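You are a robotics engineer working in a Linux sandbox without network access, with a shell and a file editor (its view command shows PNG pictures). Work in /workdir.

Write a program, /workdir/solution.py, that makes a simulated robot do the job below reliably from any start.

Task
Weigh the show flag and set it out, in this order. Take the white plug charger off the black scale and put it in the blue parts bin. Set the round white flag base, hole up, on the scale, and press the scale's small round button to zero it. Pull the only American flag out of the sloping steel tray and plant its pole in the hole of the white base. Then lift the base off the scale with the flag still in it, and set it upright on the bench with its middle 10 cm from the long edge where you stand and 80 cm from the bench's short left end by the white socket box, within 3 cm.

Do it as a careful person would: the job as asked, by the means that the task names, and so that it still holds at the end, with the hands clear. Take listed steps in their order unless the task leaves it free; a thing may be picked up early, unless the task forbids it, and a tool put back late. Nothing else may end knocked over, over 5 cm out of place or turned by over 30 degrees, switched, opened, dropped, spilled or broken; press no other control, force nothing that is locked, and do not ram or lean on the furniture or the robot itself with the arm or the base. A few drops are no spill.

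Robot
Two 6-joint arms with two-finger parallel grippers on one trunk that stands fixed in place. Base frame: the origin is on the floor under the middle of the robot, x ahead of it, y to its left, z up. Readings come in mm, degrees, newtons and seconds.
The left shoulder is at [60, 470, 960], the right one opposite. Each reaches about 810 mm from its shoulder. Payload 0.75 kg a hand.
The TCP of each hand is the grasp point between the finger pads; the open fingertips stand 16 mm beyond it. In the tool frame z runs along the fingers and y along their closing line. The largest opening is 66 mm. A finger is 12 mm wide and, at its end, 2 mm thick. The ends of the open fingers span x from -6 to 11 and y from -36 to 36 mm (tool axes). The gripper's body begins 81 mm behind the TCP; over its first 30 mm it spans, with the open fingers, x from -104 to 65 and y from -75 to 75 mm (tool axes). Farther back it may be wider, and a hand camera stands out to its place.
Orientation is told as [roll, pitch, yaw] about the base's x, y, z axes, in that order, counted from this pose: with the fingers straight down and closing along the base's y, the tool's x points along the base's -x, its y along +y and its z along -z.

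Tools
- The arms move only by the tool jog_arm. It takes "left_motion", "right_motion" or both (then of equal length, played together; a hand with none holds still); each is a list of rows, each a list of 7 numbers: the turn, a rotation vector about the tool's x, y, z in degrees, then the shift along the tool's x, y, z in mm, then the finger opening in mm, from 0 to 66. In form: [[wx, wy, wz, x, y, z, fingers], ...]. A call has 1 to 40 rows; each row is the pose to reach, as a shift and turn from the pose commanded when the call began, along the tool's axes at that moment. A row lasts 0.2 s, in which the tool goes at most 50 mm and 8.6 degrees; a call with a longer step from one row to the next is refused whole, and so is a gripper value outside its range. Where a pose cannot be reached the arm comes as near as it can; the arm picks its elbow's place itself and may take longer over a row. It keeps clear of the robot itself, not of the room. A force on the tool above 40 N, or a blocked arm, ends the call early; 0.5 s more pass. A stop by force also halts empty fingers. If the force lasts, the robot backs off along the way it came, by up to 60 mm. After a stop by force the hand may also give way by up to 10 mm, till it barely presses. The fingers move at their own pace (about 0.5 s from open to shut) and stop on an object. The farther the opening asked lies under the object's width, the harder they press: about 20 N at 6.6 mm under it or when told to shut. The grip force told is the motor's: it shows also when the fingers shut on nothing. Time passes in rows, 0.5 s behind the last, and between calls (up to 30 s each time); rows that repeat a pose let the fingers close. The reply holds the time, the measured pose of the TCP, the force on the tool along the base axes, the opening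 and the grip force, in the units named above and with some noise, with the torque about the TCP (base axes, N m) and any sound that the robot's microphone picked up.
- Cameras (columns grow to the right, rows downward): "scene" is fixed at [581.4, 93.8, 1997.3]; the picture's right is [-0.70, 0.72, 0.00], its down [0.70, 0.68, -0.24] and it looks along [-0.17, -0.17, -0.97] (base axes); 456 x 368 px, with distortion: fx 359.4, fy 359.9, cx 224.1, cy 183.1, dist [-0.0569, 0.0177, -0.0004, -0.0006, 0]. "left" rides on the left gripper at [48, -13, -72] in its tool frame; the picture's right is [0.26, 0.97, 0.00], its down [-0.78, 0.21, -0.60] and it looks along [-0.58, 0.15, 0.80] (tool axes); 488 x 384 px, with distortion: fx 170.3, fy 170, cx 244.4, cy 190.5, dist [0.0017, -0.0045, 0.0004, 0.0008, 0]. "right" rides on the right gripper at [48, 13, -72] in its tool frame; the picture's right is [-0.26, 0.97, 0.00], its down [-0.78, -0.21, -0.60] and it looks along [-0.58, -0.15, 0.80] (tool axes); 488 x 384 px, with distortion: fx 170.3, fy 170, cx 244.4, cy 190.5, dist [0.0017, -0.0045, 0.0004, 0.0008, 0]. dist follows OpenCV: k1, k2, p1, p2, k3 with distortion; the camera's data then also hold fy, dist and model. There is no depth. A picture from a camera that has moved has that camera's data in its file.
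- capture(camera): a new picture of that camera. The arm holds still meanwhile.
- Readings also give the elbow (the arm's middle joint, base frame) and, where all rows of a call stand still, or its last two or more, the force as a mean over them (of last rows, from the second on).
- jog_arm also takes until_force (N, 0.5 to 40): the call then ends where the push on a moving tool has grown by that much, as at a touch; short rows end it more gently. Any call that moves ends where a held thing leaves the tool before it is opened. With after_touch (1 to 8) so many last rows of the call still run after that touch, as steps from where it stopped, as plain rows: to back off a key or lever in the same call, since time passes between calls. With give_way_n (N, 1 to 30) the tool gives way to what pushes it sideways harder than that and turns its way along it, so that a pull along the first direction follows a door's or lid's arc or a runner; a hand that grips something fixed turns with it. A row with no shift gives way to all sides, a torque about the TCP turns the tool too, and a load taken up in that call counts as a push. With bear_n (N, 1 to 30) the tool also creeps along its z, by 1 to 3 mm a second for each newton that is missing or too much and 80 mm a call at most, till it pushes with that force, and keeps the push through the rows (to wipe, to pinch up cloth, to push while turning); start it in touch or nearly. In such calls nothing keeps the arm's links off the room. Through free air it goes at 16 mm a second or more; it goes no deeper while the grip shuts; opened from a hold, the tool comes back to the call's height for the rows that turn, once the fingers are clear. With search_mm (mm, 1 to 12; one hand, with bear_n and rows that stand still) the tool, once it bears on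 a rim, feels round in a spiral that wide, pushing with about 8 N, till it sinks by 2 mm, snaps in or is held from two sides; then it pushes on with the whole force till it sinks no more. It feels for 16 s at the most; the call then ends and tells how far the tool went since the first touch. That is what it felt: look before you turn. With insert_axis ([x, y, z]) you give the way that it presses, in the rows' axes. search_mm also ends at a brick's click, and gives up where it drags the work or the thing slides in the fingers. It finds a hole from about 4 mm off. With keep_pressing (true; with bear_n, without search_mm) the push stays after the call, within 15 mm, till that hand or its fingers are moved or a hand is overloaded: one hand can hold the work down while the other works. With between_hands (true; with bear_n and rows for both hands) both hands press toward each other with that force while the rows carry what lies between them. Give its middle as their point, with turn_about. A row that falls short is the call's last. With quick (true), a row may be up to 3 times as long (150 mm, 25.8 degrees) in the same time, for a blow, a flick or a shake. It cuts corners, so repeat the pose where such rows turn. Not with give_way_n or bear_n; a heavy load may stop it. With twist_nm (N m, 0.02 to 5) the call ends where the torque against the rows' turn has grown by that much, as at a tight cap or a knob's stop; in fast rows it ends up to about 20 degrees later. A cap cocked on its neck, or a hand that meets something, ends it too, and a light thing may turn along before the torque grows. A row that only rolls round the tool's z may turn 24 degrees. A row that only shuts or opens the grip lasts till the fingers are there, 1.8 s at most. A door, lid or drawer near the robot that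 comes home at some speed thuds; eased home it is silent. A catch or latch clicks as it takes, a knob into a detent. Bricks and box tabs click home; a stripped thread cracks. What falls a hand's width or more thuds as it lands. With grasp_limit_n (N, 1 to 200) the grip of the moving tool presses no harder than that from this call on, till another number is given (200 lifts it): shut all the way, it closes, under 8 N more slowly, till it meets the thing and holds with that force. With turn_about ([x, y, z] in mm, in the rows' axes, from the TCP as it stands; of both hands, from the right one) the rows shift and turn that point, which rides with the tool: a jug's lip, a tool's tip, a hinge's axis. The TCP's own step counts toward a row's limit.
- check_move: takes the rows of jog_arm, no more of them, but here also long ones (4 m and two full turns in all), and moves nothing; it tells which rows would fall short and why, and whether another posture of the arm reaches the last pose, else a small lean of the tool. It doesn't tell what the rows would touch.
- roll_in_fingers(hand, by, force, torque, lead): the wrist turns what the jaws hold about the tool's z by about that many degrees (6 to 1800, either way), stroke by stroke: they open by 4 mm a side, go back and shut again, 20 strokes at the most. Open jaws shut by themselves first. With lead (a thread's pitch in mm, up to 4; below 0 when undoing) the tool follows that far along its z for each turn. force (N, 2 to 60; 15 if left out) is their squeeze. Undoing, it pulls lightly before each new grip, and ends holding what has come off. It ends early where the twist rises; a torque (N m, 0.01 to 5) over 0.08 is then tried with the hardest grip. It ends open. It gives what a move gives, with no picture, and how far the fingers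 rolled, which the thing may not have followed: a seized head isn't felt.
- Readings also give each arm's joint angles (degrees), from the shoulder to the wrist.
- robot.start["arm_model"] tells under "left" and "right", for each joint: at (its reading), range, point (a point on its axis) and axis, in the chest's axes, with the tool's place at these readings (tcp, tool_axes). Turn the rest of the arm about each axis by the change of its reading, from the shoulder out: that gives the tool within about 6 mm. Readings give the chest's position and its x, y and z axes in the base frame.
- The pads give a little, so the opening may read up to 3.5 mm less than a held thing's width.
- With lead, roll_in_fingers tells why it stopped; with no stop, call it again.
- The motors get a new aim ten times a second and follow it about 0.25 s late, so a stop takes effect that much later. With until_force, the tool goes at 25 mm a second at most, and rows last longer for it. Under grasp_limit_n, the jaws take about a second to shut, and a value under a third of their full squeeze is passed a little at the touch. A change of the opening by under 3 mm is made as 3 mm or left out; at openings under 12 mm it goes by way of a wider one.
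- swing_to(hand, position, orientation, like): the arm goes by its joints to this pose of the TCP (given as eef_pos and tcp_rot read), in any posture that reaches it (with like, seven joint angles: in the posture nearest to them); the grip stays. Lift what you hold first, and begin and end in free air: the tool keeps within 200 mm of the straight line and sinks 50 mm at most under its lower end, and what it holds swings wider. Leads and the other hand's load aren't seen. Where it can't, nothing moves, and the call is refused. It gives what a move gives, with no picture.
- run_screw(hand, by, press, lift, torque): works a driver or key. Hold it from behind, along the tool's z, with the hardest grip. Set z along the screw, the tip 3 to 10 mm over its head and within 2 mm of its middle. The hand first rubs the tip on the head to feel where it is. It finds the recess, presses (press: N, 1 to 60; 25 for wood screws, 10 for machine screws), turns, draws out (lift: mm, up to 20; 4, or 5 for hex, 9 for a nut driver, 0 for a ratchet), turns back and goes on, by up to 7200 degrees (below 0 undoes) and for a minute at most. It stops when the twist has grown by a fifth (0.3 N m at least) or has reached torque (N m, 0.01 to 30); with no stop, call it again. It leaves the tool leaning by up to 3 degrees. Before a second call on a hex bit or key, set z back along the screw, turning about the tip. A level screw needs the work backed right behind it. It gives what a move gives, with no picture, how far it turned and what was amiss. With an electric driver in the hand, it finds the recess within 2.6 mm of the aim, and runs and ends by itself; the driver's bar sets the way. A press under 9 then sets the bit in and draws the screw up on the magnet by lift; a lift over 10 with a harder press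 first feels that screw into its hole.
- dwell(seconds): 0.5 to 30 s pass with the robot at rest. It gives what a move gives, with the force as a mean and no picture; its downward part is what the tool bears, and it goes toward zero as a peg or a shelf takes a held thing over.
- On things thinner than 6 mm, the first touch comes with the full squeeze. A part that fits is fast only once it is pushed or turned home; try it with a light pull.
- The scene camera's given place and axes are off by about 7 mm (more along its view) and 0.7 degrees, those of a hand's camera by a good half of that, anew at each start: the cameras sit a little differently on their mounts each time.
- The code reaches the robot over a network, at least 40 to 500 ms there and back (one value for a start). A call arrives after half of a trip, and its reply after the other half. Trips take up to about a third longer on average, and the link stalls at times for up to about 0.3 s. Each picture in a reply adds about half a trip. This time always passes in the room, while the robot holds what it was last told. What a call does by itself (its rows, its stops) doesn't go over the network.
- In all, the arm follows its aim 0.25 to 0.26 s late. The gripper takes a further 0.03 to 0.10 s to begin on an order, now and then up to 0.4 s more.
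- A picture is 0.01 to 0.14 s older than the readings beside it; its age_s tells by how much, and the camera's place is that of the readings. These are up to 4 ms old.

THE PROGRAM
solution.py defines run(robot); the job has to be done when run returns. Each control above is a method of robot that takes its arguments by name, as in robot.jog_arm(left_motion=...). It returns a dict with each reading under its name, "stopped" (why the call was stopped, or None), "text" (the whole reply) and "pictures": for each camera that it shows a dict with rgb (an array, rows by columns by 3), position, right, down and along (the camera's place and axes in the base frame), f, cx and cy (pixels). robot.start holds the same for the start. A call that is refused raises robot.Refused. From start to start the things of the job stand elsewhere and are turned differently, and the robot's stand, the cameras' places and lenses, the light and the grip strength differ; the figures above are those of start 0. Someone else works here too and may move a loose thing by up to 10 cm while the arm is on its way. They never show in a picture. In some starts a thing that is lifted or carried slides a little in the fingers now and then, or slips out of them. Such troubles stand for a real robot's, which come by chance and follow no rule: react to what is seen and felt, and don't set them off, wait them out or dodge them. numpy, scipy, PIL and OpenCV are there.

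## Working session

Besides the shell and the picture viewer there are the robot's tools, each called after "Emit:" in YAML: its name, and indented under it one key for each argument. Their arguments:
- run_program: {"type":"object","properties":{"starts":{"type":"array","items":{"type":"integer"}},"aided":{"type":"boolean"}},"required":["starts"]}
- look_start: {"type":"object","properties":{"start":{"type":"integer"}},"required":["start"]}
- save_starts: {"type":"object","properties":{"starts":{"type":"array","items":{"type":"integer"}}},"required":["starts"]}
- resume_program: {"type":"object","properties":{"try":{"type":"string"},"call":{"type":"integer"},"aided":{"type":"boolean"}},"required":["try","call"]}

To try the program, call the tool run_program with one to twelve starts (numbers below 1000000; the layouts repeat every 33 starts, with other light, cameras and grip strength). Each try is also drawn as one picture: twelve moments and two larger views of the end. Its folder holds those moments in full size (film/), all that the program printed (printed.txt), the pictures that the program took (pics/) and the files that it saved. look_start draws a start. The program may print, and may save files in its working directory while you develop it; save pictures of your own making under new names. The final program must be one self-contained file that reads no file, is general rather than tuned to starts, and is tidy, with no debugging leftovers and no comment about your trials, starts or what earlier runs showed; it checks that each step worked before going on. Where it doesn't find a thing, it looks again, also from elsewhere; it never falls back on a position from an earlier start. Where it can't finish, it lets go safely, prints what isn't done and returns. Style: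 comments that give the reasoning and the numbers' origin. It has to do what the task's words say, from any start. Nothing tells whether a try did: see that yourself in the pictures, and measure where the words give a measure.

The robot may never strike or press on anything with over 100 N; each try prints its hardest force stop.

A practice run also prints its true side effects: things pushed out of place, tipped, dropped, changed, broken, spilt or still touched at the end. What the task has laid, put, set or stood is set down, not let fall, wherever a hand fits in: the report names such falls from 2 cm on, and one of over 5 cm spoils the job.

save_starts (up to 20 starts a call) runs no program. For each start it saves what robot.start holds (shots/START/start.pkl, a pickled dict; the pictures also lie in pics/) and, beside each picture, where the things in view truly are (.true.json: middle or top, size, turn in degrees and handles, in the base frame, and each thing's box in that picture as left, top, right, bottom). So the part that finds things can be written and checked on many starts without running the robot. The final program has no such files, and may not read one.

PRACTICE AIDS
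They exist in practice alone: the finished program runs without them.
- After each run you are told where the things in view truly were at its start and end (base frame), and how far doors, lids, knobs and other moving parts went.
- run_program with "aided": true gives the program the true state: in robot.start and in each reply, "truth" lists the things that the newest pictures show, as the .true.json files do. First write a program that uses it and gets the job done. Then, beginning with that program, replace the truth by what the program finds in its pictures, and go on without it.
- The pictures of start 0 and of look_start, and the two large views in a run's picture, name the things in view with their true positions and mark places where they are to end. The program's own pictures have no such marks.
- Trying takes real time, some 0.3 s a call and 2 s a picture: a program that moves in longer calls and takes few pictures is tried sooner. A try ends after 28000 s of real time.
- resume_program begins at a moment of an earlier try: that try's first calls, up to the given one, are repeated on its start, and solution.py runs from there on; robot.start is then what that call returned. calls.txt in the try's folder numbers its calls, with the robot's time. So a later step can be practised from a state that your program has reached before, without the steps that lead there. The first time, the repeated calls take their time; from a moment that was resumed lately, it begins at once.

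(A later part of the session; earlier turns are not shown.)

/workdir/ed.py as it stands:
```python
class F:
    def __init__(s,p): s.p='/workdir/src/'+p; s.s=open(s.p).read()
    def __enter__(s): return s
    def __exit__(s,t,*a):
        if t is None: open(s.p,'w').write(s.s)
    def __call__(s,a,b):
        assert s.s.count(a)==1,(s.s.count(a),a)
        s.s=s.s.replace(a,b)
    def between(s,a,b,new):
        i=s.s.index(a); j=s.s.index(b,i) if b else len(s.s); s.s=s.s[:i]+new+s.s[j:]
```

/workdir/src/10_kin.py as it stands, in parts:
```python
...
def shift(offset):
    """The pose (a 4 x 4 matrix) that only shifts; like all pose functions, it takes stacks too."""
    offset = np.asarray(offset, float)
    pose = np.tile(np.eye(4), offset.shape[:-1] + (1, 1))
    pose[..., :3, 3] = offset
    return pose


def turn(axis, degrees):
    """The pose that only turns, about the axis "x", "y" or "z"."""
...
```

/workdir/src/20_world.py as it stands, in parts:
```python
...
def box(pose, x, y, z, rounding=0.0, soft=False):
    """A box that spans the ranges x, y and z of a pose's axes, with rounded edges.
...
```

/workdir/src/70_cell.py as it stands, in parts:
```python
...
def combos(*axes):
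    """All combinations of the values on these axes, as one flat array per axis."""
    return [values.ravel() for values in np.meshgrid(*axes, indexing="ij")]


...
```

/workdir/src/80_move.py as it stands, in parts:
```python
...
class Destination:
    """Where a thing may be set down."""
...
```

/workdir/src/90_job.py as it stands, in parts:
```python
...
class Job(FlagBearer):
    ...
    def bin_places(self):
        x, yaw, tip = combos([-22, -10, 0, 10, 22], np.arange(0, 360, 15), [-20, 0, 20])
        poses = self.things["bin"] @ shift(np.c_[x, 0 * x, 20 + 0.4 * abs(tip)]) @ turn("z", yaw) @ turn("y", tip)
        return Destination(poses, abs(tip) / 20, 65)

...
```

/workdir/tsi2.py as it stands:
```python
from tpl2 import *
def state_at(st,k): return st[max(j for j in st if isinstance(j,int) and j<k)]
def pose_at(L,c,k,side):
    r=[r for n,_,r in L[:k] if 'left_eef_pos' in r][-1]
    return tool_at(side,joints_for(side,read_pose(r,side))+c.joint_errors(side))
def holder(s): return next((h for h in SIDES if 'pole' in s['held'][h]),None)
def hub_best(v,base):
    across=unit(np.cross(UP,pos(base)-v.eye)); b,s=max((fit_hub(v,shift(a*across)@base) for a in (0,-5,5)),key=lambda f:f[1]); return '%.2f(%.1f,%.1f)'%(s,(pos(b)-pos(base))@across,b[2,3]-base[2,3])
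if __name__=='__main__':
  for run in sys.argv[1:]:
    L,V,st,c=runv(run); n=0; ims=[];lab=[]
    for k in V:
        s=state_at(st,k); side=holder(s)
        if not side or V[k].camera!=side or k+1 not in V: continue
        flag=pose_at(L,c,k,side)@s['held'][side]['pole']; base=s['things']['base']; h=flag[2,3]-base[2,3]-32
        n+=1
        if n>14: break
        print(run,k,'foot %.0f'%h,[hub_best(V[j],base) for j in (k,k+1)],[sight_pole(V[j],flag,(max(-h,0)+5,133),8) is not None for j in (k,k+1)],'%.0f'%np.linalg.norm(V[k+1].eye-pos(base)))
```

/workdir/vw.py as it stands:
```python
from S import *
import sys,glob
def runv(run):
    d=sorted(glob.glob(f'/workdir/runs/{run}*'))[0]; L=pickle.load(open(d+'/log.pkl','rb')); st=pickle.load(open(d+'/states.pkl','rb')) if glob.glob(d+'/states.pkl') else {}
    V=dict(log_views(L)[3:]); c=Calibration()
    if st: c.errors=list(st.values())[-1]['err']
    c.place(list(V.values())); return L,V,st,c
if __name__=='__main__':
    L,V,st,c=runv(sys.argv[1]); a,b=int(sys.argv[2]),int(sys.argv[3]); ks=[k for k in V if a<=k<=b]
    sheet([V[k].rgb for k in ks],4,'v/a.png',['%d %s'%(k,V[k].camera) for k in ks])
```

View /workdir/v/a.png

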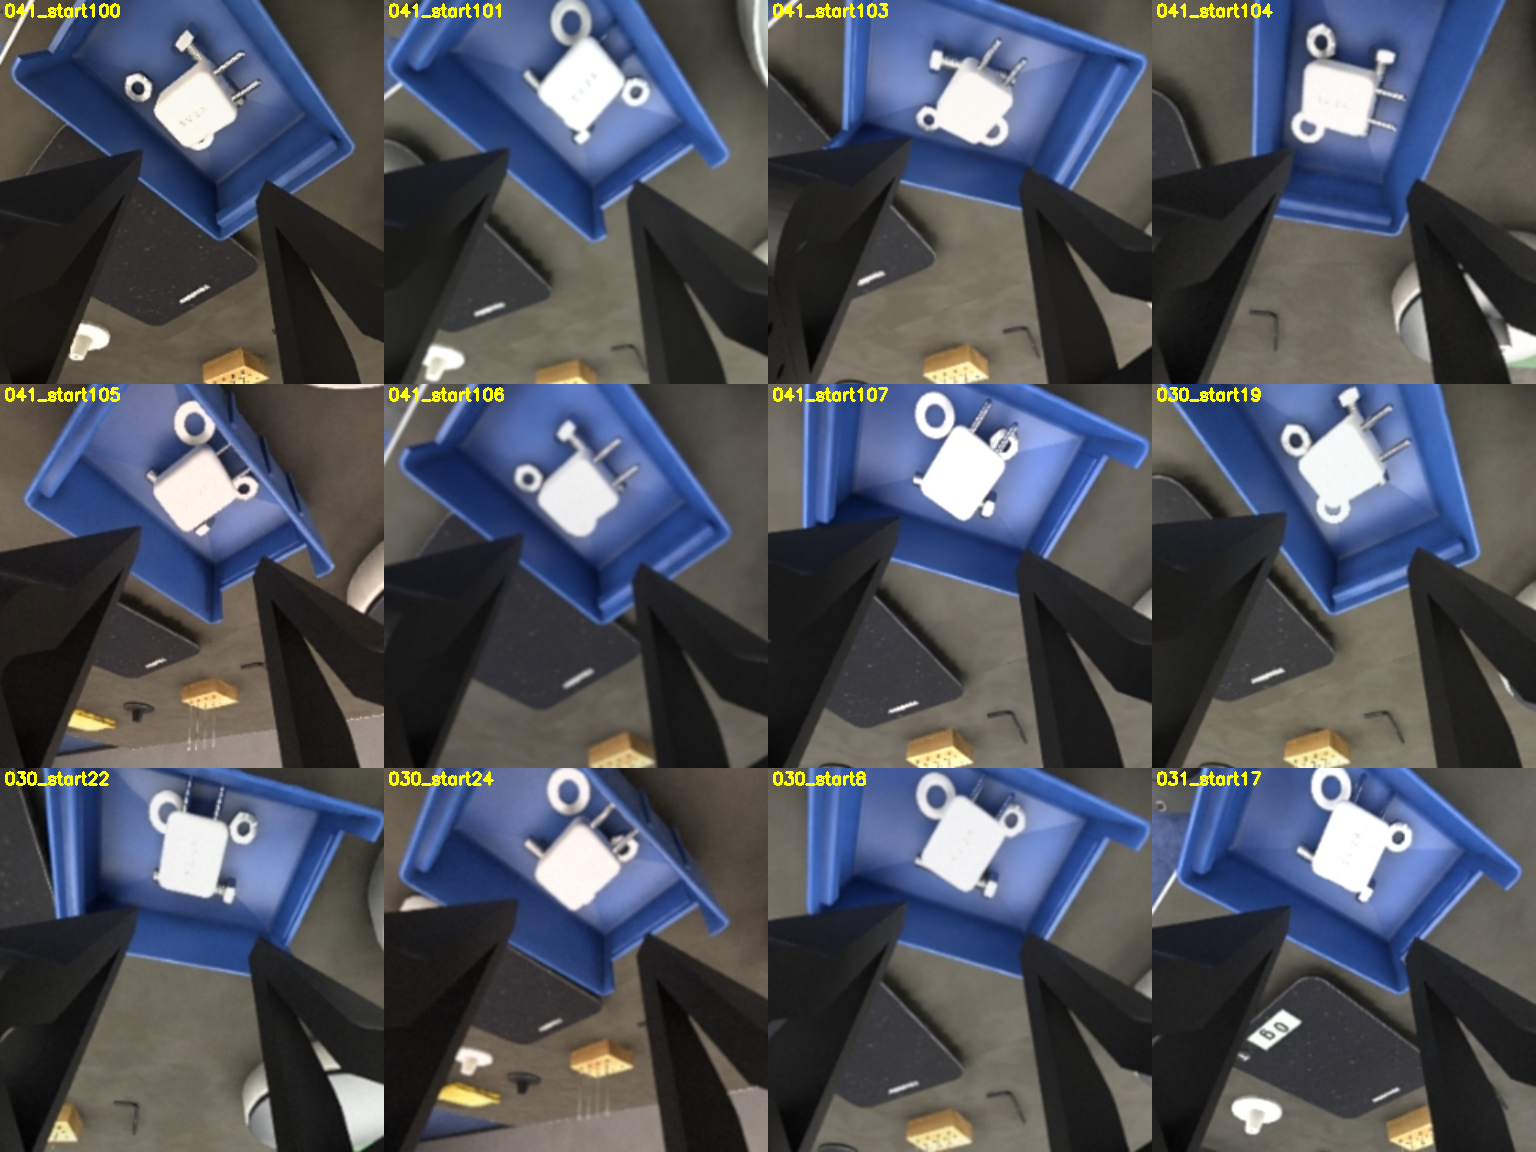

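```bash
cd /workdir && export OMP_NUM_THREADS=1 && python - <<'E'
from ed import F
with F('90_job.py') as r:
    r.between("    def bin_places(self):","    def charger_in_bin",'''    def bin_places(self):
        """On top of the loose parts, which reach up to 14 mm; a little higher or tipped where the hand needs it."""
        x, yaw, tip, above = combos([-22, -10, 0, 10, 22], np.arange(0, 360, 15), [-20, 0, 20], [0, 6])
        heights = 14 + 0.35 * abs(tip) + above
        poses = self.things["bin"] @ shift(np.c_[x, 0 * x, heights]) @ turn("z", yaw) @ turn("y", tip)
        return Destination(poses, abs(tip) / 20 + above / 5, 70)

''')
with F('20_world.py') as r:
    r("box(pose, (-70, 70), (-46, 46), (0, 14))]               # the floor with loose parts","box(pose, (-70, 70), (-46, 46), (0, 9))]                # the floor with loose parts")
E
cat tfeas.py; cat build.py
```

```text
from toff import *
import time
base_job=job_at('031_start30',59)
def sim_bring(job,way,dest):
    out=[]
    for hop in range(4):
        plan=job.plan_transfer(way,dest)
        if False:
            side,tool,pull=job.plan_drag(way); job.relocate(way.names[0],shift(pull)@job.things[way.names[0]]); out.append('DRAG %s %s t%.0f'%(side[0],pull[:2].round(),np.degrees(np.arccos(-tool[2,2])))); continue
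        side,chosen,place=plan
        guises=job.things[way.names[0]]@way.guises
        ct=job.site_strain(side,chosen,guises,30,True)[:,0]+way.penalties
        cs=job.setting_costs(side,chosen,place)[:,0]; P=place.poses[np.argmin(cs)]
        g=guises[np.argmin(ct)]; old=job.things[way.names[0]]
        for n in way.names: job.things[n]=P@inverse(g)@job.things[n]
        out.append('%s%.0f+%.0f%s'%(side[0],ct.min(),cs.min(),'' if place.final else '*' if P[2,3]<800 else '^'))
        if place.final: return ' '.join(out)
    raise Setback('loop')
def moved(job,name,rng,scale_ok):
    for _ in range(200):
        a=rng.uniform(0,360); d=rng.uniform(40,100); P=shift([d*np.cos(np.radians(a)),d*np.sin(np.radians(a)),0])@job.things[name]
        q=pos(inverse(job.bench)@P)
        if name=='charger':
            if (np.abs(apply(inverse(job.things['scale']),[pos(P)])[0,:2]-[18,0])<[65,58]).all(): return P
        elif q[0]>45 and job.crowding(P[None],(name,))[0]<np.exp(-8/20): return P
    return job.things[name]
def trial(s,seed):
    rng=np.random.default_rng(seed*100+s); job=base_job; o=layout(s); off=shift([*rng.normal(0,5,2),0]) if seed else np.eye(4)
    o={k:off@v for k,v in o.items()}
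    job.bench=o.pop('bench'); fl=o.pop('flag'); job.things=o; job.note_flag(fl); job.setbacks=0; job.tight=False
    if seed>1:
        for n in ('charger','base'): job.things[n]=moved(job,n,rng,True)
    res=[]
    try:
        res.append(sim_bring(job,charger_handling(),job.bin_places())); del job.things['charger']
        res.append(sim_bring(job,base_handling(False),job.pan_places()))
        pl=[job.planting_strain(sd,job.things['base']@pole_grips(LOW_GRIP)).min() for sd in ('right','left')]
        res.append('plant %.0f/%.0f'%tuple(pl))
        if not np.isfinite(pl).any(): raise Setback('plant')
        job.note_flag(raised(shift(pos(job.things['base'])),7)@turn('z',rng.uniform(0,360)))
        res.append(sim_bring(job,base_handling(True),job.goal_places()))
    except Setback as e: res.append('FAIL '+str(e))
    return res
if __name__=='__main__':
    for s in eval(sys.argv[1]):
        for seed in eval(sys.argv[2]):
            t=time.time(); print(s,seed,' | '.join(trial(s,seed)),'%.0fs'%(time.time()-t),flush=True)
import glob, sys, re
src=''.join(open(f).read() for f in sorted(glob.glob('/workdir/src/[0-9]*.py')))
if not sys.argv[1:]: src=''.join(l for l in src.splitlines(True) if not l.rstrip().endswith('# DEV'))
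for extra in sys.argv[1:]:
    src+='\n\n'+open(f'/workdir/dev/{extra}.py').read()
open('/workdir/solution.py','w').write(src.rstrip()+'\n')
```

```bash
cd /workdir && export OMP_NUM_THREADS=1 && python build.py state log && timeout 560 python tfeas.py 'range(33)' '[1]'
```

```text
0 1 l1+1 | l0+5 | plant inf/0 | l1+1 2s
1 1 l1+1 | r0+1 | plant 0/0 | r1+1 2s
2 1 l1+1 | FAIL no arm can move the base from where it is 11s
3 1 l1+1 | r1+6* l0+5 | plant inf/0 | l1+1 7s
4 1 l1+1 | r0+1 | plant 0/0 | r1+1 2s
5 1 l2+1 | l1+3 | plant 2/0 | l1+1 2s
6 1 l2+2 | r0+1 | plant 0/0 | r1+2 2s
7 1 l1+1 | l1+1 | plant 0/0 | r1+1 2s
8 1 l1+1 | l1+2 | plant 1/0 | l1+1 2s
9 1 r1+3 | r0+1 | plant 0/inf | r1+1 1s
10 1 l2+2 | r2+7* l0+5 | plant inf/0 | l1+1 7s
11 1 r1+1 | r0+1 | plant 0/inf | r1+2 3s
12 1 l1+2 | r0+1 | plant 0/0 | r1+1 2s
13 1 r1+1 | r0+1 | plant 0/inf | r1+1 3s
14 1 l2+1 | r0+1 | plant 0/0 | r1+1 2s
15 1 l3+2 | r0+1 | plant 0/0 | r3+1 2s
16 1 l2+1 | r1+7* l0+5 | plant inf/0 | l1+1 7s
17 1 l3+2 | r1+3 | plant 1/0 | l1+1 2s
18 1 l3+2 | r1+1 | plant 0/0 | r1+1 2s
19 1 l1+1 | l1+2 | plant 1/0 | l1+1 2s
20 1 l4+3 | l1+5 | plant inf/0 | l1+1 4s
21 1 l2+2 | r1+1 | plant 0/0 | r1+1 2s
22 1 l1+1 | l1+2 | plant 1/0 | l1+1 2s
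23 1 r1+4* l1+1 | r0+1 | plant 0/3 | r1+2 7s
24 1 l2+2 | r1+1 | plant 0/0 | r1+1 2s
25 1 l3+2 | r0+1 | plant 0/0 | r1+1 2s
26 1 l1+1 | l0+5 | plant inf/0 | l1+1 2s
27 1 l1+1 | r1+2 | plant 0/0 | r1+1 2s
28 1 r1+2 | r0+1 | plant 0/inf | r1+1 1s
29 1 l3+2 | r1+1 | plant 0/0 | r1+1 2s
30 1 l2+2 | r1+1 | plant 0/0 | r1+2 2s
31 1 l1+1 | r1+1 | plant 0/0 | l2+1 2s
32 1 l1+1 | l1+2 | plant 1/0 | l1+1 3s
```

Emit:
run_program:
  starts: [102,123,143,108,109,110,111,112]
  aided: true

```text
start 102: the program ran to its end; ended at 564 s after 239 calls; force stops 0; side effects: none; picture: runs/046_start102/film.png
truly, at the start (base frame, mm): plug charger middle [480.0, 198.0, 820.0], turned 90.0 degrees; parts bin middle [419.0, 328.0, 822.0], turned -92.0 degrees; flag desk stand middle [586.0, -91.0, 806.0], turned 7.0 degrees; kitchen scale pan top [508.0, 178.0, 808.0], turned -90.0 degrees; kitchen scale tare button middle [404.0, 123.0, 809.0], slid to -0.0 (shut 0.0, open 2.0); small american flag middle [539.0, -380.0, 1082.0], turned -57.0 degrees; white stand's hole top [586.0, -91.0, 797.0], turned 7.0 degrees; demo bench top [710.0, 60.0, 790.0], turned 90.0 degrees; flag cloth middle [500.0, -428.0, 1110.0], its own corners [[541.0, -386.0, 1093.0], [463.0, -461.0, 1035.0], [428.0, -397.0, 1094.0], [540.0, -410.0, 1191.0]], 41% lying open; locating pin middle [524.0, -518.0, 951.0], turned 90.0 degrees; locating pin middle [524.0, -550.0, 943.0], turned 90.0 degrees; locating pin middle [524.0, -566.0, 939.0], turned 90.0 degrees; degreaser spray middle [410.0, 650.0, 925.0], turned -70.0 degrees; locating pin middle [524.0, -582.0, 934.0], turned 90.0 degrees; sponge bowl middle [410.0, 475.0, 815.0], turned 90.0 degrees; bolt middle [419.0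, 343.0, 803.0], turned -2.0 degrees
truly, at the end (base frame, mm): plug charger middle [419.0, 333.0, 815.0], turned 97.0 degrees; parts bin middle [419.0, 328.0, 822.0], turned -91.0 degrees; flag desk stand middle [434.0, -53.0, 806.0], turned -9.0 degrees; kitchen scale pan top [508.0, 178.0, 808.0], turned -90.0 degrees; kitchen scale tare button middle [404.0, 123.0, 809.0], slid to -0.0 (shut 0.0, open 2.0); small american flag middle [439.0, -50.0, 937.0], turned 97.0 degrees; white stand's hole top [434.0, -53.0, 797.0], turned -9.0 degrees; demo bench top [710.0, 60.0, 790.0], turned 90.0 degrees; degreaser spray middle [410.0, 650.0, 925.0], turned -70.0 degrees; sponge bowl middle [410.0, 475.0, 815.0], turned 90.0 degrees
truly, parts that move: kitchen scale tare button slides from 0 (shut) to 2 (open) mm: -0 at the start, -0 to 2 on the way, -0 at the end; degreaser spray trigger turns from 0 (shut) to 20 (open) degrees: -0 at the start, -0 to -0 on the way, -0 at the end; turntable plate turns from 0 (shut) to 360 (open) degrees: 0.3 at the start, 0.3 to 0.3 on the way, 0.3 at the end
== [62] survey
white 2090
== [84] charger_to_bin
   [97] STOP stopped in row 10 (right hand): the held thing left the tool; the commanded pose is now the measured one
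Setback: right arm: stopped in row 10 (right hand): the held thing left the tool; the commanded pose is now the measured one.
   look_for base
   look_for base
== [137] base_to_scale
   [144] heard: click
zero 0.9277362
== [149] zero_scale
 pull 0 pull 10 pull 19 pull 26   foot 1 1.5   foot 1 0.3
   sight base [ 2.54 -0.16] foot [2.7  0.68] rise -2.3 hi 0.7 dist 173 cross -72  0.4 -0.4/-2.2>-5.3  0.2 -0.3/-17.5>-22.5
   deep 1 [array([ 0.61, -1.43, 23.6 ]), array([ 1.22, -0.52, 22.66])]
== [217] plant_flag
goal miss [ 1.66 -0.03  0.  ]
== [236] set_out
The job is done.
calls 239 pics 66 cpu 22

start 123: the program ran to its end; ended at 442 s after 206 calls; force stops 0; side effects: none; picture: runs/046_start123/film.png
truly, at the start (base frame, mm): plug charger middle [537.0, 20.0, 820.0], turned 90.0 degrees; parts bin middle [508.0, 184.0, 822.0], turned 93.0 degrees; flag desk stand middle [637.0, -223.0, 806.0], turned 19.0 degrees; kitchen scale pan top [565.0, 0.0, 808.0], turned -90.0 degrees; small american flag middle [539.0, -480.0, 1082.0], turned -57.0 degrees; white stand's hole top [637.0, -223.0, 797.0], turned 19.0 degrees; demo bench top [710.0, -40.0, 790.0], turned 90.0 degrees; degreaser spray trigger middle [397.0, 584.0, 1015.0], turned to -0.0 degrees (shut 0.0, open 20.0); degreaser spray middle [410.0, 550.0, 925.0], turned -70.0 degrees; sponge bowl middle [410.0, 375.0, 815.0], turned 90.0 degrees; flag cloth middle [500.0, -528.0, 1110.0], its own corners [[541.0, -486.0, 1093.0], [463.0, -561.0, 1035.0], [428.0, -497.0, 1094.0], [540.0, -510.0, 1191.0]], 41% lying open; display turntable plug middle [605.0, 579.0, 880.0], turned 0.0 degrees
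truly, at the end (base frame, mm): plug charger middle [506.0, 196.0, 809.0], turned 103.0 degrees; parts bin middle [508.0, 184.0, 822.0], turned 93.0 degrees; flag desk stand middle [429.0, -149.0, 806.0], turned 55.0 degrees; kitchen scale pan top [555.0, -8.0, 808.0], turned -88.0 degrees; kitchen scale tare button middle [453.0, -66.0, 809.0], slid to -0.0 (shut 0.0, open 2.0); small american flag middle [436.0, -148.0, 937.0], turned 25.0 degrees; white stand's hole top [429.0, -149.0, 797.0], turned 55.0 degrees; demo bench top [710.0, -40.0, 790.0], turned 90.0 degrees; degreaser spray middle [410.0, 550.0, 925.0], turned -70.0 degrees
truly, parts that move: degreaser spray trigger turns from 0 (shut) to 20 (open) degrees: -0 at the start, -0 to -0 on the way, -0 at the end; kitchen scale tare button slides from 0 (shut) to 2 (open) mm: -0 at the start, -0 to -0 on the way, -0 at the end; turntable plate turns from 0 (shut) to 360 (open) degrees: 0.3 at the start, 0.3 to 0.3 on the way, 0.3 at the end
== [62] survey
white 1903
== [84] charger_to_bin
== [105] base_to_scale
   [114] heard: click
zero -0.11238882
zero 0.23047194
zero 0.22048722
zero 0.2311922
   [132] heard: click
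zero 0.055551227
zero 0.9408215
== [140] zero_scale
 pull 0 pull 6 pull 12 pull 19 pull 25 pull 30   foot 1 2.5   foot 1 0.5
   sight base [6.87 0.8 ] foot [ 3.74 -0.18] rise -1.1 hi -1.5 dist 178 cross 93  0.9 -0.7/-2.4>-6.1  -0.5 0.2/-17.9>-22.8
   deep 1 [array([-0.13,  0.65, 22.86]), array([-0.28, -0.86, 20.83])]
== [184] plant_flag
goal miss [-4.27  5.49  0.  ]
== [203] set_out
The job is done.
calls 206 pics 64 cpu 15

start 143: the program ran to its end; ended at 508 s after 244 calls; force stops 0; side effects: none; picture: runs/046_start143/film.png
truly, at the start (base frame, mm): plug charger middle [464.0, -230.0, 820.0], turned 90.0 degrees; parts bin middle [388.0, -75.0, 822.0], turned -98.0 degrees; flag desk stand middle [454.0, -398.0, 806.0], turned -24.0 degrees; kitchen scale pan top [492.0, -250.0, 808.0], turned -90.0 degrees; kitchen scale tare button middle [388.0, -305.0, 809.0], slid to -0.0 (shut 0.0, open 2.0); small american flag middle [489.0, -730.0, 1082.0], turned -57.0 degrees; white stand's hole top [454.0, -398.0, 797.0], turned -24.0 degrees; demo bench top [660.0, -290.0, 790.0], turned 90.0 degrees; degreaser spray trigger middle [347.0, 334.0, 1015.0], turned to -0.0 degrees (shut 0.0, open 20.0); degreaser spray middle [360.0, 300.0, 925.0], turned -70.0 degrees; lid middle [350.0, 620.0, 818.0], turned 100.0 degrees; flag cloth middle [450.0, -778.0, 1110.0], its own corners [[491.0, -736.0, 1093.0], [413.0, -811.0, 1035.0], [378.0, -747.0, 1094.0], [490.0, -760.0, 1191.0]], 41% lying open; display turntable plug middle [555.0, 329.0, 880.0], turned 0.0 degrees; flag cloth middle [674.0, 308.0, 968.0], its own corners [[715.0, 323.0, 949.0], [640.0, 285.0, 889.0], [633.0, 373.0, 940.0], [712.0, 320.0, 1050.0]], 37% lying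 open
truly, at the end (base frame, mm): plug charger middle [395.0, -74.0, 815.0], turned 82.0 degrees; parts bin middle [388.0, -75.0, 822.0], turned -98.0 degrees; flag desk stand middle [384.0, -405.0, 806.0], turned -59.0 degrees; kitchen scale pan top [492.0, -250.0, 808.0], turned -90.0 degrees; kitchen scale tare button middle [388.0, -305.0, 809.0], slid to -0.0 (shut 0.0, open 2.0); small american flag middle [390.0, -407.0, 937.0], turned 12.0 degrees; white stand's hole top [384.0, -405.0, 797.0], turned -59.0 degrees; demo bench top [660.0, -290.0, 790.0], turned 90.0 degrees; flag cloth middle [404.0, -452.0, 970.0], its own corners [[394.0, -406.0, 949.0], [423.0, -501.0, 897.0], [341.0, -488.0, 942.0], [398.0, -409.0, 1050.0]], 48% lying open; degreaser spray middle [360.0, 300.0, 925.0], turned -70.0 degrees; lid middle [350.0, 620.0, 818.0], turned 100.0 degrees
truly, parts that move: kitchen scale tare button slides from 0 (shut) to 2 (open) mm: -0 at the start, -0 to 2 on the way, -0 at the end; degreaser spray trigger turns from 0 (shut) to 20 (open) degrees: -0 at the start, -0 to -0 on the way, -0 at the end; turntable plate turns from 0 (shut) to 360 (open) degrees: 0.3 at the start, 0.3 to 0.3 on the way, 0.3 at the end
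== [61] survey
white 2064
== [81] charger_to_bin
   [94] STOP stopped in row 7 (right hand): the held thing left the tool; the commanded pose is now the measured one
Setback: right arm: stopped in row 7 (right hand): the held thing left the tool; the commanded pose is now the measured one.
   look_for base
== [120] base_to_scale
   [127] heard: click
zero 0.25108707
zero 0.9389689
== [134] zero_scale
 pull 0 pull 8 pull 16 pull 22 pull 30   foot 1 0.5   foot 1 -4.5
   sight base [-1.6   0.17] foot [-0.27 -0.32] rise 0.1 hi 1.0 dist 283 cross 60  0.3 -0.2/-0.7>-0.8
   sight base [0.97 0.61] foot [ 1.15 -0.09] rise -0.8 hi 0.8 dist 282 cross 61  -0.8 0.3/-1.4>-1.3
   sight base [3.46 2.  ] foot [-0.46 -0.12] rise 0.6 hi 0.4 dist 281 cross 61  1.1 0.2/-0.7>-0.8
   sight base [1.32 0.74] foot [ 0.56 -0.1 ] rise -1.2 hi 0.7 dist 280 cross 61  0.8 0.8/-2.1>-2.1
   sight base [ 1.3  -0.03] foot [-1.42  0.32] rise 1.5 hi 0.6 dist 281 cross 59  0.1 -1.2/-5.0>-8.0  0.1 0.2/-21.5>-24.5
   deep 2 [array([-0.59, -0.18, 25.43]), array([ 0.11, -0.23, 25.15])]
== [225] plant_flag
goal miss [-1.06  3.45  0.  ]
== [242] set_out
The job is done.
calls 244 pics 72 cpu 18

start 108: the program ran to its end; ended at 455 s after 213 calls; force stops 0; side effects: none; picture: runs/046_start108/film.png
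truly, at the start (base frame, mm): plug charger middle [572.0, -180.0, 820.0], turned 90.0 degrees; parts bin middle [494.0, -21.0, 822.0], turned -59.0 degrees; flag desk stand middle [606.0, -423.0, 806.0], turned -68.0 degrees; kitchen scale pan top [600.0, -200.0, 808.0], turned -90.0 degrees; kitchen scale tare button middle [496.0, -255.0, 809.0], slid to -0.0 (shut 0.0, open 2.0); small american flag middle [539.0, -680.0, 1082.0], turned -57.0 degrees; white stand's hole top [606.0, -423.0, 797.0], turned -68.0 degrees; demo bench top [710.0, -240.0, 790.0], turned 90.0 degrees; degreaser spray middle [410.0, 350.0, 925.0], turned -70.0 degrees; lid middle [400.0, 670.0, 818.0], turned 100.0 degrees; display turntable plug middle [605.0, 379.0, 880.0], turned 0.0 degrees; flag cloth middle [500.0, -728.0, 1110.0], its own corners [[541.0, -686.0, 1093.0], [463.0, -761.0, 1035.0], [428.0, -697.0, 1094.0], [540.0, -710.0, 1191.0]], 41% lying open
truly, at the end (base frame, mm): plug charger middle [486.0, -19.0, 819.0], turned 116.0 degrees; parts bin middle [494.0, -21.0, 822.0], turned -59.0 degrees; flag desk stand middle [436.0, -356.0, 806.0], turned -138.0 degrees; kitchen scale pan top [600.0, -200.0, 808.0], turned -90.0 degrees; kitchen scale tare button middle [496.0, -255.0, 809.0], slid to -0.0 (shut 0.0, open 2.0); small american flag middle [442.0, -357.0, 937.0], turned 67.0 degrees; white stand's hole top [436.0, -356.0, 797.0], turned -138.0 degrees; demo bench top [710.0, -240.0, 790.0], turned 90.0 degrees; flag cloth middle [489.0, -372.0, 969.0], its own corners [[444.0, -353.0, 949.0], [539.0, -383.0, 896.0], [482.0, -444.0, 940.0], [450.0, -354.0, 1050.0]], 48% lying open
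truly, parts that move: kitchen scale tare button slides from 0 (shut) to 2 (open) mm: -0 at the start, -0 to 2 on the way, -0 at the end; turntable plate turns from 0 (shut) to 360 (open) degrees: 0.3 at the start, 0.3 to 0.3 on the way, 0.3 at the end; degreaser spray trigger turns from 0 (shut) to 20 (open) degrees: -0 at the start, -0 to -0 on the way, -0 at the end
== [66] survey
white 2116
== [87] charger_to_bin
   look_for base
Setback: the base has been moved.
== [118] base_to_scale
   [126] heard: click
zero 0.19805579
zero 0.94560206
== [133] zero_scale
 pull 0 pull 4 pull 8! pull 10 pull 14 pull 18 pull 22 pull 27 pull 30   foot 1 0.0   foot 1 -1.0
   sight base [-1.35  1.1 ] foot [-1.35 -1.75] rise 1.0 hi 0.6 dist 293 cross 90  0.5 -1.0/0.3>0.2
   sight base [-0.47 -0.1 ] foot [-0.24 -0.63] rise 1.0 hi 0.5 dist 293 cross 89  0.6 0.2/-3.2>-6.3  -0.1 1.0/-19.8>-22.7
   deep 1 [array([ 0.19,  0.03, 23.76]), array([ 1.15,  0.88, 21.8 ])]
== [189] plant_flag
goal miss [ 2.73 -1.21  0.  ]
== [211] set_out
The job is done.
calls 213 pics 65 cpu 15

start 109: the program ran to its end; ended at 523 s after 239 calls; force stops 0; side effects: none; picture: runs/046_start109/film.png
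truly, at the start (base frame, mm): plug charger middle [581.0, 120.0, 820.0], turned 90.0 degrees; parts bin middle [493.0, 292.0, 822.0], turned -85.0 degrees; flag desk stand middle [605.0, -131.0, 806.0], turned -21.0 degrees; kitchen scale pan top [609.0, 100.0, 808.0], turned -90.0 degrees; kitchen scale tare button middle [505.0, 45.0, 809.0], slid to -0.0 (shut 0.0, open 2.0); small american flag middle [539.0, -380.0, 1082.0], turned -57.0 degrees; white stand's hole top [605.0, -131.0, 797.0], turned -21.0 degrees; demo bench top [710.0, 60.0, 790.0], turned 90.0 degrees; degreaser spray middle [410.0, 650.0, 925.0], turned -70.0 degrees; sponge bowl middle [410.0, 475.0, 815.0], turned 90.0 degrees; flag cloth middle [500.0, -428.0, 1110.0], its own corners [[541.0, -386.0, 1093.0], [463.0, -461.0, 1035.0], [428.0, -397.0, 1094.0], [540.0, -410.0, 1191.0]], 41% lying open; bolt middle [492.0, 307.0, 803.0], turned 5.0 degrees; nut middle [475.0, 268.0, 798.0], turned 5.0 degrees
truly, at the end (base frame, mm): plug charger middle [499.0, 300.0, 816.0], turned 97.0 degrees; parts bin middle [493.0, 292.0, 822.0], turned -85.0 degrees; flag desk stand middle [436.0, -56.0, 806.0], turned -9.0 degrees; kitchen scale pan top [609.0, 100.0, 808.0], turned -90.0 degrees; kitchen scale tare button middle [505.0, 45.0, 809.0], slid to -0.0 (shut 0.0, open 2.0); small american flag middle [439.0, -60.0, 937.0], turned 60.0 degrees; white stand's hole top [436.0, -56.0, 797.0], turned -9.0 degrees; demo bench top [710.0, 60.0, 790.0], turned 90.0 degrees; sponge bowl middle [410.0, 475.0, 815.0], turned 90.0 degrees
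truly, parts that move: kitchen scale tare button slides from 0 (shut) to 2 (open) mm: -0 at the start, -0 to 2 on the way, -0 at the end; degreaser spray trigger turns from 0 (shut) to 20 (open) degrees: -0 at the start, -0 to -0 on the way, -0 at the end; turntable plate turns from 0 (shut) to 360 (open) degrees: 0.3 at the start, 0.3 to 0.3 on the way, 0.3 at the end; button slides from 0 (shut) to 2 (open) mm: -0 at the start, -0 to -0 on the way, -0 at the end
== [62] survey
white 1989
== [81] charger_to_bin
== [125] base_to_scale
   [133] heard: click
zero -0.36443335
zero 0.8852761
== [140] zero_scale
 pull 0 pull 7 pull 12 pull 16 pull 20 pull 25 pull 30   foot 1 -1.1   foot 1 3.0
   sight base [ 0.18 -0.18] foot [ 1.29 -1.25] rise -1.9 hi -0.2 dist 154 cross -99  0.1 0.4/-0.1>0.1
   sight base [ 0.09 -0.19] foot [-0.16 -0.01] rise 0.3 hi 0.2 dist 154 cross -100  -0.5 0.3/-3.4>-6.0  0.5 -0.4/-21.3>-23.8
   deep 1 [array([ 0.32,  0.78, 24.48]), array([ 0.28, -0.37, 24.19])]
== [212] plant_flag
goal miss [ 3.09 -0.71  0.  ]
== [236] set_out
The job is done.
calls 239 pics 65 cpu 21

start 110: the program ran to its end; ended at 403 s after 186 calls; force stops 0; side effects: none; picture: runs/046_start110/film.png
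truly, at the start (base frame, mm): plug charger middle [464.0, -230.0, 820.0], turned 90.0 degrees; parts bin middle [388.0, -75.0, 822.0], turned -98.0 degrees; flag desk stand middle [454.0, -398.0, 806.0], turned -24.0 degrees; kitchen scale pan top [492.0, -250.0, 808.0], turned -90.0 degrees; kitchen scale tare button middle [388.0, -305.0, 809.0], slid to -0.0 (shut 0.0, open 2.0); small american flag middle [490.0, -730.0, 1082.0], turned -57.0 degrees; white stand's hole top [454.0, -398.0, 797.0], turned -24.0 degrees; demo bench top [660.0, -290.0, 790.0], turned 90.0 degrees; degreaser spray trigger middle [347.0, 335.0, 1015.0], turned to -0.0 degrees (shut 0.0, open 20.0); degreaser spray middle [360.0, 300.0, 925.0], turned -70.0 degrees; lid middle [350.0, 620.0, 818.0], turned 100.0 degrees; flag cloth middle [674.0, 309.0, 968.0], its own corners [[715.0, 323.0, 949.0], [640.0, 285.0, 889.0], [633.0, 373.0, 940.0], [711.0, 321.0, 1050.0]], 37% lying open
truly, at the end (base frame, mm): plug charger middle [395.0, -71.0, 815.0], turned 87.0 degrees; parts bin middle [388.0, -75.0, 822.0], turned -98.0 degrees; flag desk stand middle [391.0, -405.0, 806.0], turned -50.0 degrees; kitchen scale pan top [492.0, -250.0, 808.0], turned -90.0 degrees; kitchen scale tare button middle [388.0, -305.0, 809.0], slid to -0.0 (shut 0.0, open 2.0); small american flag middle [397.0, -406.0, 937.0], turned 8.0 degrees; white stand's hole top [391.0, -405.0, 797.0], turned -50.0 degrees; demo bench top [660.0, -290.0, 790.0], turned 90.0 degrees; flag cloth middle [410.0, -452.0, 971.0], its own corners [[402.0, -405.0, 949.0], [424.0, -504.0, 899.0], [344.0, -485.0, 944.0], [407.0, -407.0, 1050.0]], 48% lying open
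truly, parts that move: kitchen scale tare button slides from 0 (shut) to 2 (open) mm: -0 at the start, -0 to 2 on the way, -0 at the end; degreaser spray trigger turns from 0 (shut) to 20 (open) degrees: -0 at the start, -0 to -0 on the way, -0 at the end; turntable plate turns from 0 (shut) to 360 (open) degrees: 0.3 at the start, 0.3 to 0.3 on the way, 0.3 at the end
== [61] survey
white 2121
== [82] charger_to_bin
== [100] base_to_scale
   [107] heard: click
zero 0.14850399
zero 0.9397605
== [114] zero_scale
 pull 0 pull 6 pull 14 pull 21 pull 28   foot 1 0.4   foot 1 0.4
   sight base [ 0.16 -0.03] foot [ 0.58 -0.08] rise -0.2 hi -0.4 dist 296 cross 66  0.1 0.2/-3.1>-5.9  0.9 0.4/-18.5>-22.8
   deep 1 [array([-0.57, -1.48, 22.42]), array([ 0.18, -1.39, 22.03])]
== [164] plant_flag
goal miss [4.1  3.25 0.  ]
== [181] set_out
The job is done.
calls 186 pics 58 cpu 16

start 111: the program ran to its end; ended at 447 s after 185 calls; force stops 0; side effects: none; picture: runs/046_start111/film.png
truly, at the start (base frame, mm): plug charger middle [528.0, 20.0, 820.0], turned 90.0 degrees; parts bin middle [393.0, 200.0, 822.0], turned 88.0 degrees; flag desk stand middle [624.0, -183.0, 806.0], turned 114.0 degrees; kitchen scale pan top [556.0, 0.0, 808.0], turned -90.0 degrees; kitchen scale tare button middle [452.0, -55.0, 809.0], slid to -0.0 (shut 0.0, open 2.0); small american flag middle [539.0, -480.0, 1082.0], turned -57.0 degrees; white stand's hole top [624.0, -183.0, 797.0], turned 114.0 degrees; demo bench top [710.0, -40.0, 790.0], turned 90.0 degrees; degreaser spray middle [410.0, 550.0, 925.0], turned -70.0 degrees; sponge bowl middle [410.0, 375.0, 815.0], turned 90.0 degrees; flag cloth middle [500.0, -528.0, 1110.0], its own corners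 [[541.0, -486.0, 1093.0], [463.0, -561.0, 1035.0], [428.0, -497.0, 1094.0], [540.0, -510.0, 1191.0]], 41% lying open; display turntable plug middle [605.0, 579.0, 880.0], turned 0.0 degrees; washer middle [369.0, 223.0, 795.0], turned 178.0 degrees
truly, at the end (base frame, mm): plug charger middle [389.0, 212.0, 809.0], turned 95.0 degrees; parts bin middle [393.0, 200.0, 822.0], turned 88.0 degrees; flag desk stand middle [433.0, -151.0, 806.0], turned 103.0 degrees; kitchen scale pan top [556.0, 0.0, 808.0], turned -90.0 degrees; kitchen scale tare button middle [452.0, -55.0, 809.0], slid to -0.0 (shut 0.0, open 2.0); small american flag middle [430.0, -156.0, 937.0], turned 1.0 degrees; white stand's hole top [433.0, -151.0, 797.0], turned 103.0 degrees; demo bench top [710.0, -40.0, 790.0], turned 90.0 degrees; degreaser spray middle [410.0, 550.0, 925.0], turned -70.0 degrees; flag cloth middle [431.0, -204.0, 969.0], its own corners [[434.0, -157.0, 949.0], [442.0, -253.0, 895.0], [363.0, -223.0, 936.0], [431.0, -162.0, 1051.0]], 48% lying open
truly, parts that move: kitchen scale tare button slides from 0 (shut) to 2 (open) mm: -0 at the start, -0 to 2 on the way, -0 at the end; turntable plate turns from 0 (shut) to 360 (open) degrees: 0.3 at the start, 0.3 to 0.3 on the way, 0.3 at the end; degreaser spray trigger turns from 0 (shut) to 20 (open) degrees: -0 at the start, -0 to -0 on the way, -0 at the end
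== [59] survey
white 1724
== [79] charger_to_bin
== [101] base_to_scale
   [109] heard: click
zero -0.035057705
zero 0.9399121
== [116] zero_scale
 pull -0 pull 7 pull 14 pull 20 pull 26   foot 1 0.6   foot 1 0.1
   sight base [-1.05 -0.13] foot [ 0.82 -0.32] rise -0.7 hi -0.2 dist 146 cross 92  0.7 1.3/-3.9>-9.3  0.1 1.9/-22.0>-24.1
   deep 2 [array([ 0.26, -0.49, 23.56]), array([ 1.76, -2.18, 23.21])]
== [164] plant_flag
goal miss [0.06 2.7  0.  ]
== [182] set_out
The job is done.
calls 185 pics 58 cpu 14

start 112: the program ran to its end; ended at 423 s after 220 calls; force stops 0; side effects: none; picture: runs/046_start112/film.png
truly, at the start (base frame, mm): plug charger middle [430.0, -161.0, 820.0], turned 90.0 degrees; parts bin middle [380.0, -31.0, 822.0], turned -90.0 degrees; flag desk stand middle [570.0, -356.0, 806.0], turned 73.0 degrees; kitchen scale pan top [458.0, -181.0, 808.0], turned -90.0 degrees; kitchen scale tare button middle [354.0, -236.0, 809.0], slid to -0.0 (shut 0.0, open 2.0); small american flag middle [489.0, -730.0, 1082.0], turned -57.0 degrees; white stand's hole top [570.0, -356.0, 797.0], turned 73.0 degrees; demo bench top [660.0, -290.0, 790.0], turned 90.0 degrees; degreaser spray trigger middle [347.0, 334.0, 1015.0], turned to -0.0 degrees (shut 0.0, open 20.0); degreaser spray middle [360.0, 300.0, 925.0], turned -70.0 degrees; lid middle [350.0, 620.0, 818.0], turned 100.0 degrees; flag cloth middle [450.0, -778.0, 1110.0], its own corners [[491.0, -736.0, 1093.0], [413.0, -811.0, 1035.0], [378.0, -747.0, 1094.0], [490.0, -760.0, 1191.0]], 41% lying open; flag cloth middle [674.0, 308.0, 968.0], its own corners [[715.0, 323.0, 949.0], [640.0, 285.0, 889.0], [633.0, 373.0, 940.0], [712.0, 320.0, 1050.0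]], 37% lying open
truly, at the end (base frame, mm): plug charger middle [387.0, -26.0, 815.0], turned 98.0 degrees; parts bin middle [380.0, -31.0, 822.0], turned -90.0 degrees; flag desk stand middle [387.0, -408.0, 806.0], turned 37.0 degrees; kitchen scale pan top [458.0, -181.0, 808.0], turned -90.0 degrees; kitchen scale tare button middle [354.0, -236.0, 809.0], slid to -0.0 (shut 0.0, open 2.0); small american flag middle [387.0, -414.0, 937.0], turned 6.0 degrees; white stand's hole top [387.0, -408.0, 797.0], turned 37.0 degrees; demo bench top [660.0, -290.0, 790.0], turned 90.0 degrees; flag cloth middle [394.0, -462.0, 969.0], its own corners [[391.0, -414.0, 949.0], [410.0, -510.0, 895.0], [328.0, -491.0, 938.0], [390.0, -420.0, 1051.0]], 48% lying open
truly, parts that move: kitchen scale tare button slides from 0 (shut) to 2 (open) mm: -0 at the start, -0 to 2 on the way, -0 at the end; degreaser spray trigger turns from 0 (shut) to 20 (open) degrees: -0 at the start, -0 to -0 on the way, -0 at the end; turntable plate turns from 0 (shut) to 360 (open) degrees: 0.3 at the start, 0.3 to 0.3 on the way, 0.3 at the end
== [63] survey
white 2329
== [83] charger_to_bin
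== [103] base_to_scale
   [110] heard: click
zero 0.20212752
zero 0.89099395
== [117] zero_scale
 pull 0 pull 4 pull 9 pull 15 pull 19 pull 25 pull 30   foot 1 -2.1   foot 1 1.5
   sight base [-0.66 -0.24] foot [ 3.36 -0.54] rise -1.0 hi -1.6 dist 229 cross 74  0.9 1.4/-0.6>-0.6
   sight base [1.45 0.82] foot [-0.58 -0.02] rise 0.2 hi -1.2 dist 229 cross 75  -0.1 -1.2/-0.4>-0.7
   sight base [1.04 0.04] foot [ 0.8  -0.79] rise -0.5 hi -1.5 dist 229 cross 74  -0.7 -0.3/-0.3>-0.7
   sight base [ 0.21 -0.24] foot [-0.52  0.75] rise 0.7 hi -1.2 dist 229 cross 73  -0.0 0.3/-3.1>-5.5  -0.1 0.1/-15.3>-22.3
   deep 1 [array([-0.38, -0.61, 21.05]), array([-1.64, -0.99, 23.87])]
== [197] plant_flag
goal miss [2.03 1.99 0.  ]
== [217] set_out
The job is done.
calls 220 pics 64 cpu 17
```

```bash
cd /workdir && export OMP_NUM_THREADS=1 && cat tl.py && python tl.py 046_start123 105 140 && python vw.py 046_start123 106 140
```

```text
from tsi2 import *
def listing(run,a,b):
    L,V,st,c=runv(run)
    for k in range(a,min(b+1,len(L))):
        n,arg,r=L[k]
        if n=='capture':
            T=tdict(r); print(k,'capture',arg['camera'],{x[:8]:T[x]['centre'] for x in ('flag desk stand','plug charger','small american flag') if x in T}); continue
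        side='left' if 'left_motion' in arg or arg.get('hand')=='left' else 'right'
        s=st.get(k,st.get(k-1)); P=pose_at(L,c,k+1,side)
        print(k,n,side,len(arg.get(side+'_motion',[])),'t %.0f'%r['t'],pos(P).round(1),'z',P[:3,2].round(2),'gap',r[side+'_finger_gap'],'J',read_joints(r,side).round(0),{h:(P@p)[:3,3].round(1).tolist() for h,p in s['held'][side].items() if h!='cloth'})
if __name__=='__main__': listing(sys.argv[1],int(sys.argv[2]),int(sys.argv[3]))
105 capture right {'flag des': [566.0, -3.0, 824.0], 'plug cha': [506.0, 196.0, 809.0], 'small am': [539.0, -480.0, 1082.0]}
106 capture scene {'flag des': [566.0, -3.0, 824.0], 'plug cha': [506.0, 196.0, 809.0], 'small am': [539.0, -480.0, 1082.0]}
107 jog_arm right 1 t 256 [523.3  -8.2 863.9] z [ 0.76  0.2  -0.62] gap 0.0 J [ 54.  46.  71. -64.  33.  84.] {}
108 jog_arm right 14 t 260 [463.2 -48.6 871.8] z [ 0.18  0.18 -0.97] gap 0.0 J [47. 42. 64. -4. 59.  3.] {}
109 capture right {'flag des': [566.0, -3.0, 824.0], 'plug cha': [506.0, 196.0, 809.0], 'small am': [539.0, -480.0, 1082.0]}
110 capture scene {'flag des': [566.0, -3.0, 824.0], 'plug cha': [506.0, 196.0, 809.0], 'small am': [539.0, -480.0, 1082.0]}
111 jog_arm right 10 t 263 [460.9 -46.2 834.3] z [ 0.17  0.19 -0.97] gap 0.0 J [48. 44. 67. -4. 53.  2.] {}
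112 jog_arm right 2 t 264 [460.1 -47.1 830.8] z [ 0.17  0.19 -0.97] gap 0.0 J [48. 44. 68. -4. 52.  1.] {}
113 jog_arm right 1 t 264 [461.5 -47.8 832.1] z [ 0.18  0.18 -0.97] gap 0.0 J [48. 44. 68. -4. 52.  2.] {}
114 jog_arm right 12 t 268 [468.6 -42.  827.3] z [ 0.22  0.22 -0.95] gap 0.0 J [47. 45. 68. -5. 48.  2.] {}
115 jog_arm right 4 t 269 [461.6 -47.8 847.4] z [ 0.17  0.18 -0.97] gap 0.0 J [48. 43. 66. -4. 55.  2.] {}
116 swing_to right 0 t 270 [462.  -47.2 848.3] z [ 0.18  0.18 -0.97] gap 0.0 J [48. 43. 66. -4. 55.  2.] {}
117 jog_arm right 1 t 271 [462.1 -47.1 848.2] z [ 0.18  0.18 -0.97] gap 65.7 J [48. 43. 66. -4. 55.  2.] {}
118 dwell right 0 t 274 [462.  -47.3 848.2] z [ 0.18  0.18 -0.97] gap 65.7 J [47. 43. 66. -4. 55.  2.] {}
119 capture right {'flag des': [563.0, -6.0, 824.0], 'plug cha': [506.0, 196.0, 809.0], 'small am': [539.0, -480.0, 1082.0]}
120 jog_arm right 15 t 278 [ 507.9   58.8 1071.8] z [ 0.65  0.67 -0.36] gap 65.7 J [ 52.  32.  66. -24.  13.  38.] {}
121 jog_arm right 12 t 281 [422.9  -7.5 881.7] z [ 0.48  0.13 -0.87] gap 65.7 J [ 60.  38.  73. -31.  48.  59.] {}
122 capture right {'flag des': [563.0, -6.0, 824.0], 'plug cha': [506.0, 196.0, 809.0], 'small am': [539.0, -480.0, 1082.0]}
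123 jog_arm right 23 t 286 [464.3 -30.9 881.6] z [-0.13  0.48 -0.87] gap 65.7 J [ 40.  46.  58.  25.  65. -74.] {}
124 capture right {'flag des': [563.0, -6.0, 824.0], 'plug cha': [506.0, 196.0, 809.0], 'small am': [539.0, -480.0, 1082.0]}
125 jog_arm right 10 t 289 [444.9 -31.7 875.5] z [ 0.12  0.48 -0.87] gap 65.7 J [ 45.  36.  78.  18.  42. -43.] {}
126 capture right {'flag des': [563.0, -6.0, 824.0], 'plug cha': [506.0, 196.0, 809.0], 'small am': [539.0, -480.0, 1082.0]}
127 jog_arm right 1 t 291 [444.4 -32.  875.6] z [ 0.12  0.48 -0.87] gap 0.0 J [ 45.  36.  79.  18.  42. -43.] {}
128 jog_arm right 10 t 293 [461.4 -47.1 878.3] z [ 0.18  0.2  -0.96] gap 0.0 J [47. 41. 65. -4. 58.  1.] {}
129 capture right {'flag des': [563.0, -6.0, 824.0], 'plug cha': [506.0, 196.0, 809.0], 'small am': [539.0, -480.0, 1082.0]}
130 capture scene {'flag des': [563.0, -6.0, 824.0], 'plug cha': [506.0, 196.0, 809.0], 'small am': [539.0, -480.0, 1082.0]}
131 jog_arm right 11 t 297 [461.8 -46.6 832.8] z [ 0.18  0.19 -0.96] gap 0.0 J [48. 44. 68. -4. 52.  2.] {}
132 jog_arm right 12 t 300 [465.  -43.9 826.9] z [ 0.2   0.21 -0.96] gap 0.0 J [48. 45. 68. -4. 50.  2.] {}
133 jog_arm right 4 t 301 [456.3 -50.9 840.9] z [ 0.14  0.16 -0.98] gap 0.0 J [48. 44. 66. -4. 57.  1.] {}
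134 swing_to right 0 t 302 [456.7 -50.9 840.9] z [ 0.15  0.16 -0.98] gap 0.0 J [48. 44. 66. -4. 57.  1.] {}
135 jog_arm right 1 t 303 [456.3 -51.5 841.5] z [ 0.14  0.15 -0.98] gap 65.7 J [48. 44. 66. -4. 57.  1.] {}
136 dwell right 0 t 306 [456.5 -51.1 842.4] z [ 0.14  0.15 -0.98] gap 65.7 J [48. 44. 66. -4. 57.  1.] {}
137 capture right {'flag des': [559.0, -10.0, 824.0], 'plug cha': [506.0, 196.0, 809.0], 'small am': [539.0, -480.0, 1082.0]}
138 jog_arm right 15 t 310 [ 504.5   54.2 1067.1] z [ 0.64  0.67 -0.37] gap 65.7 J [ 52.  31.  68. -24.  13.  38.] {}
139 jog_arm right 12 t 313 [417.3 -12.1 881. ] z [ 0.48  0.13 -0.86] gap 65.7 J [ 60.  36.  76. -32.  47.  61.] {}
140 capture right {'flag des': [559.0, -10.0, 824.0], 'plug cha': [506.0, 196.0, 809.0], 'small am': [539.0, -480.0, 1082.0]}
```

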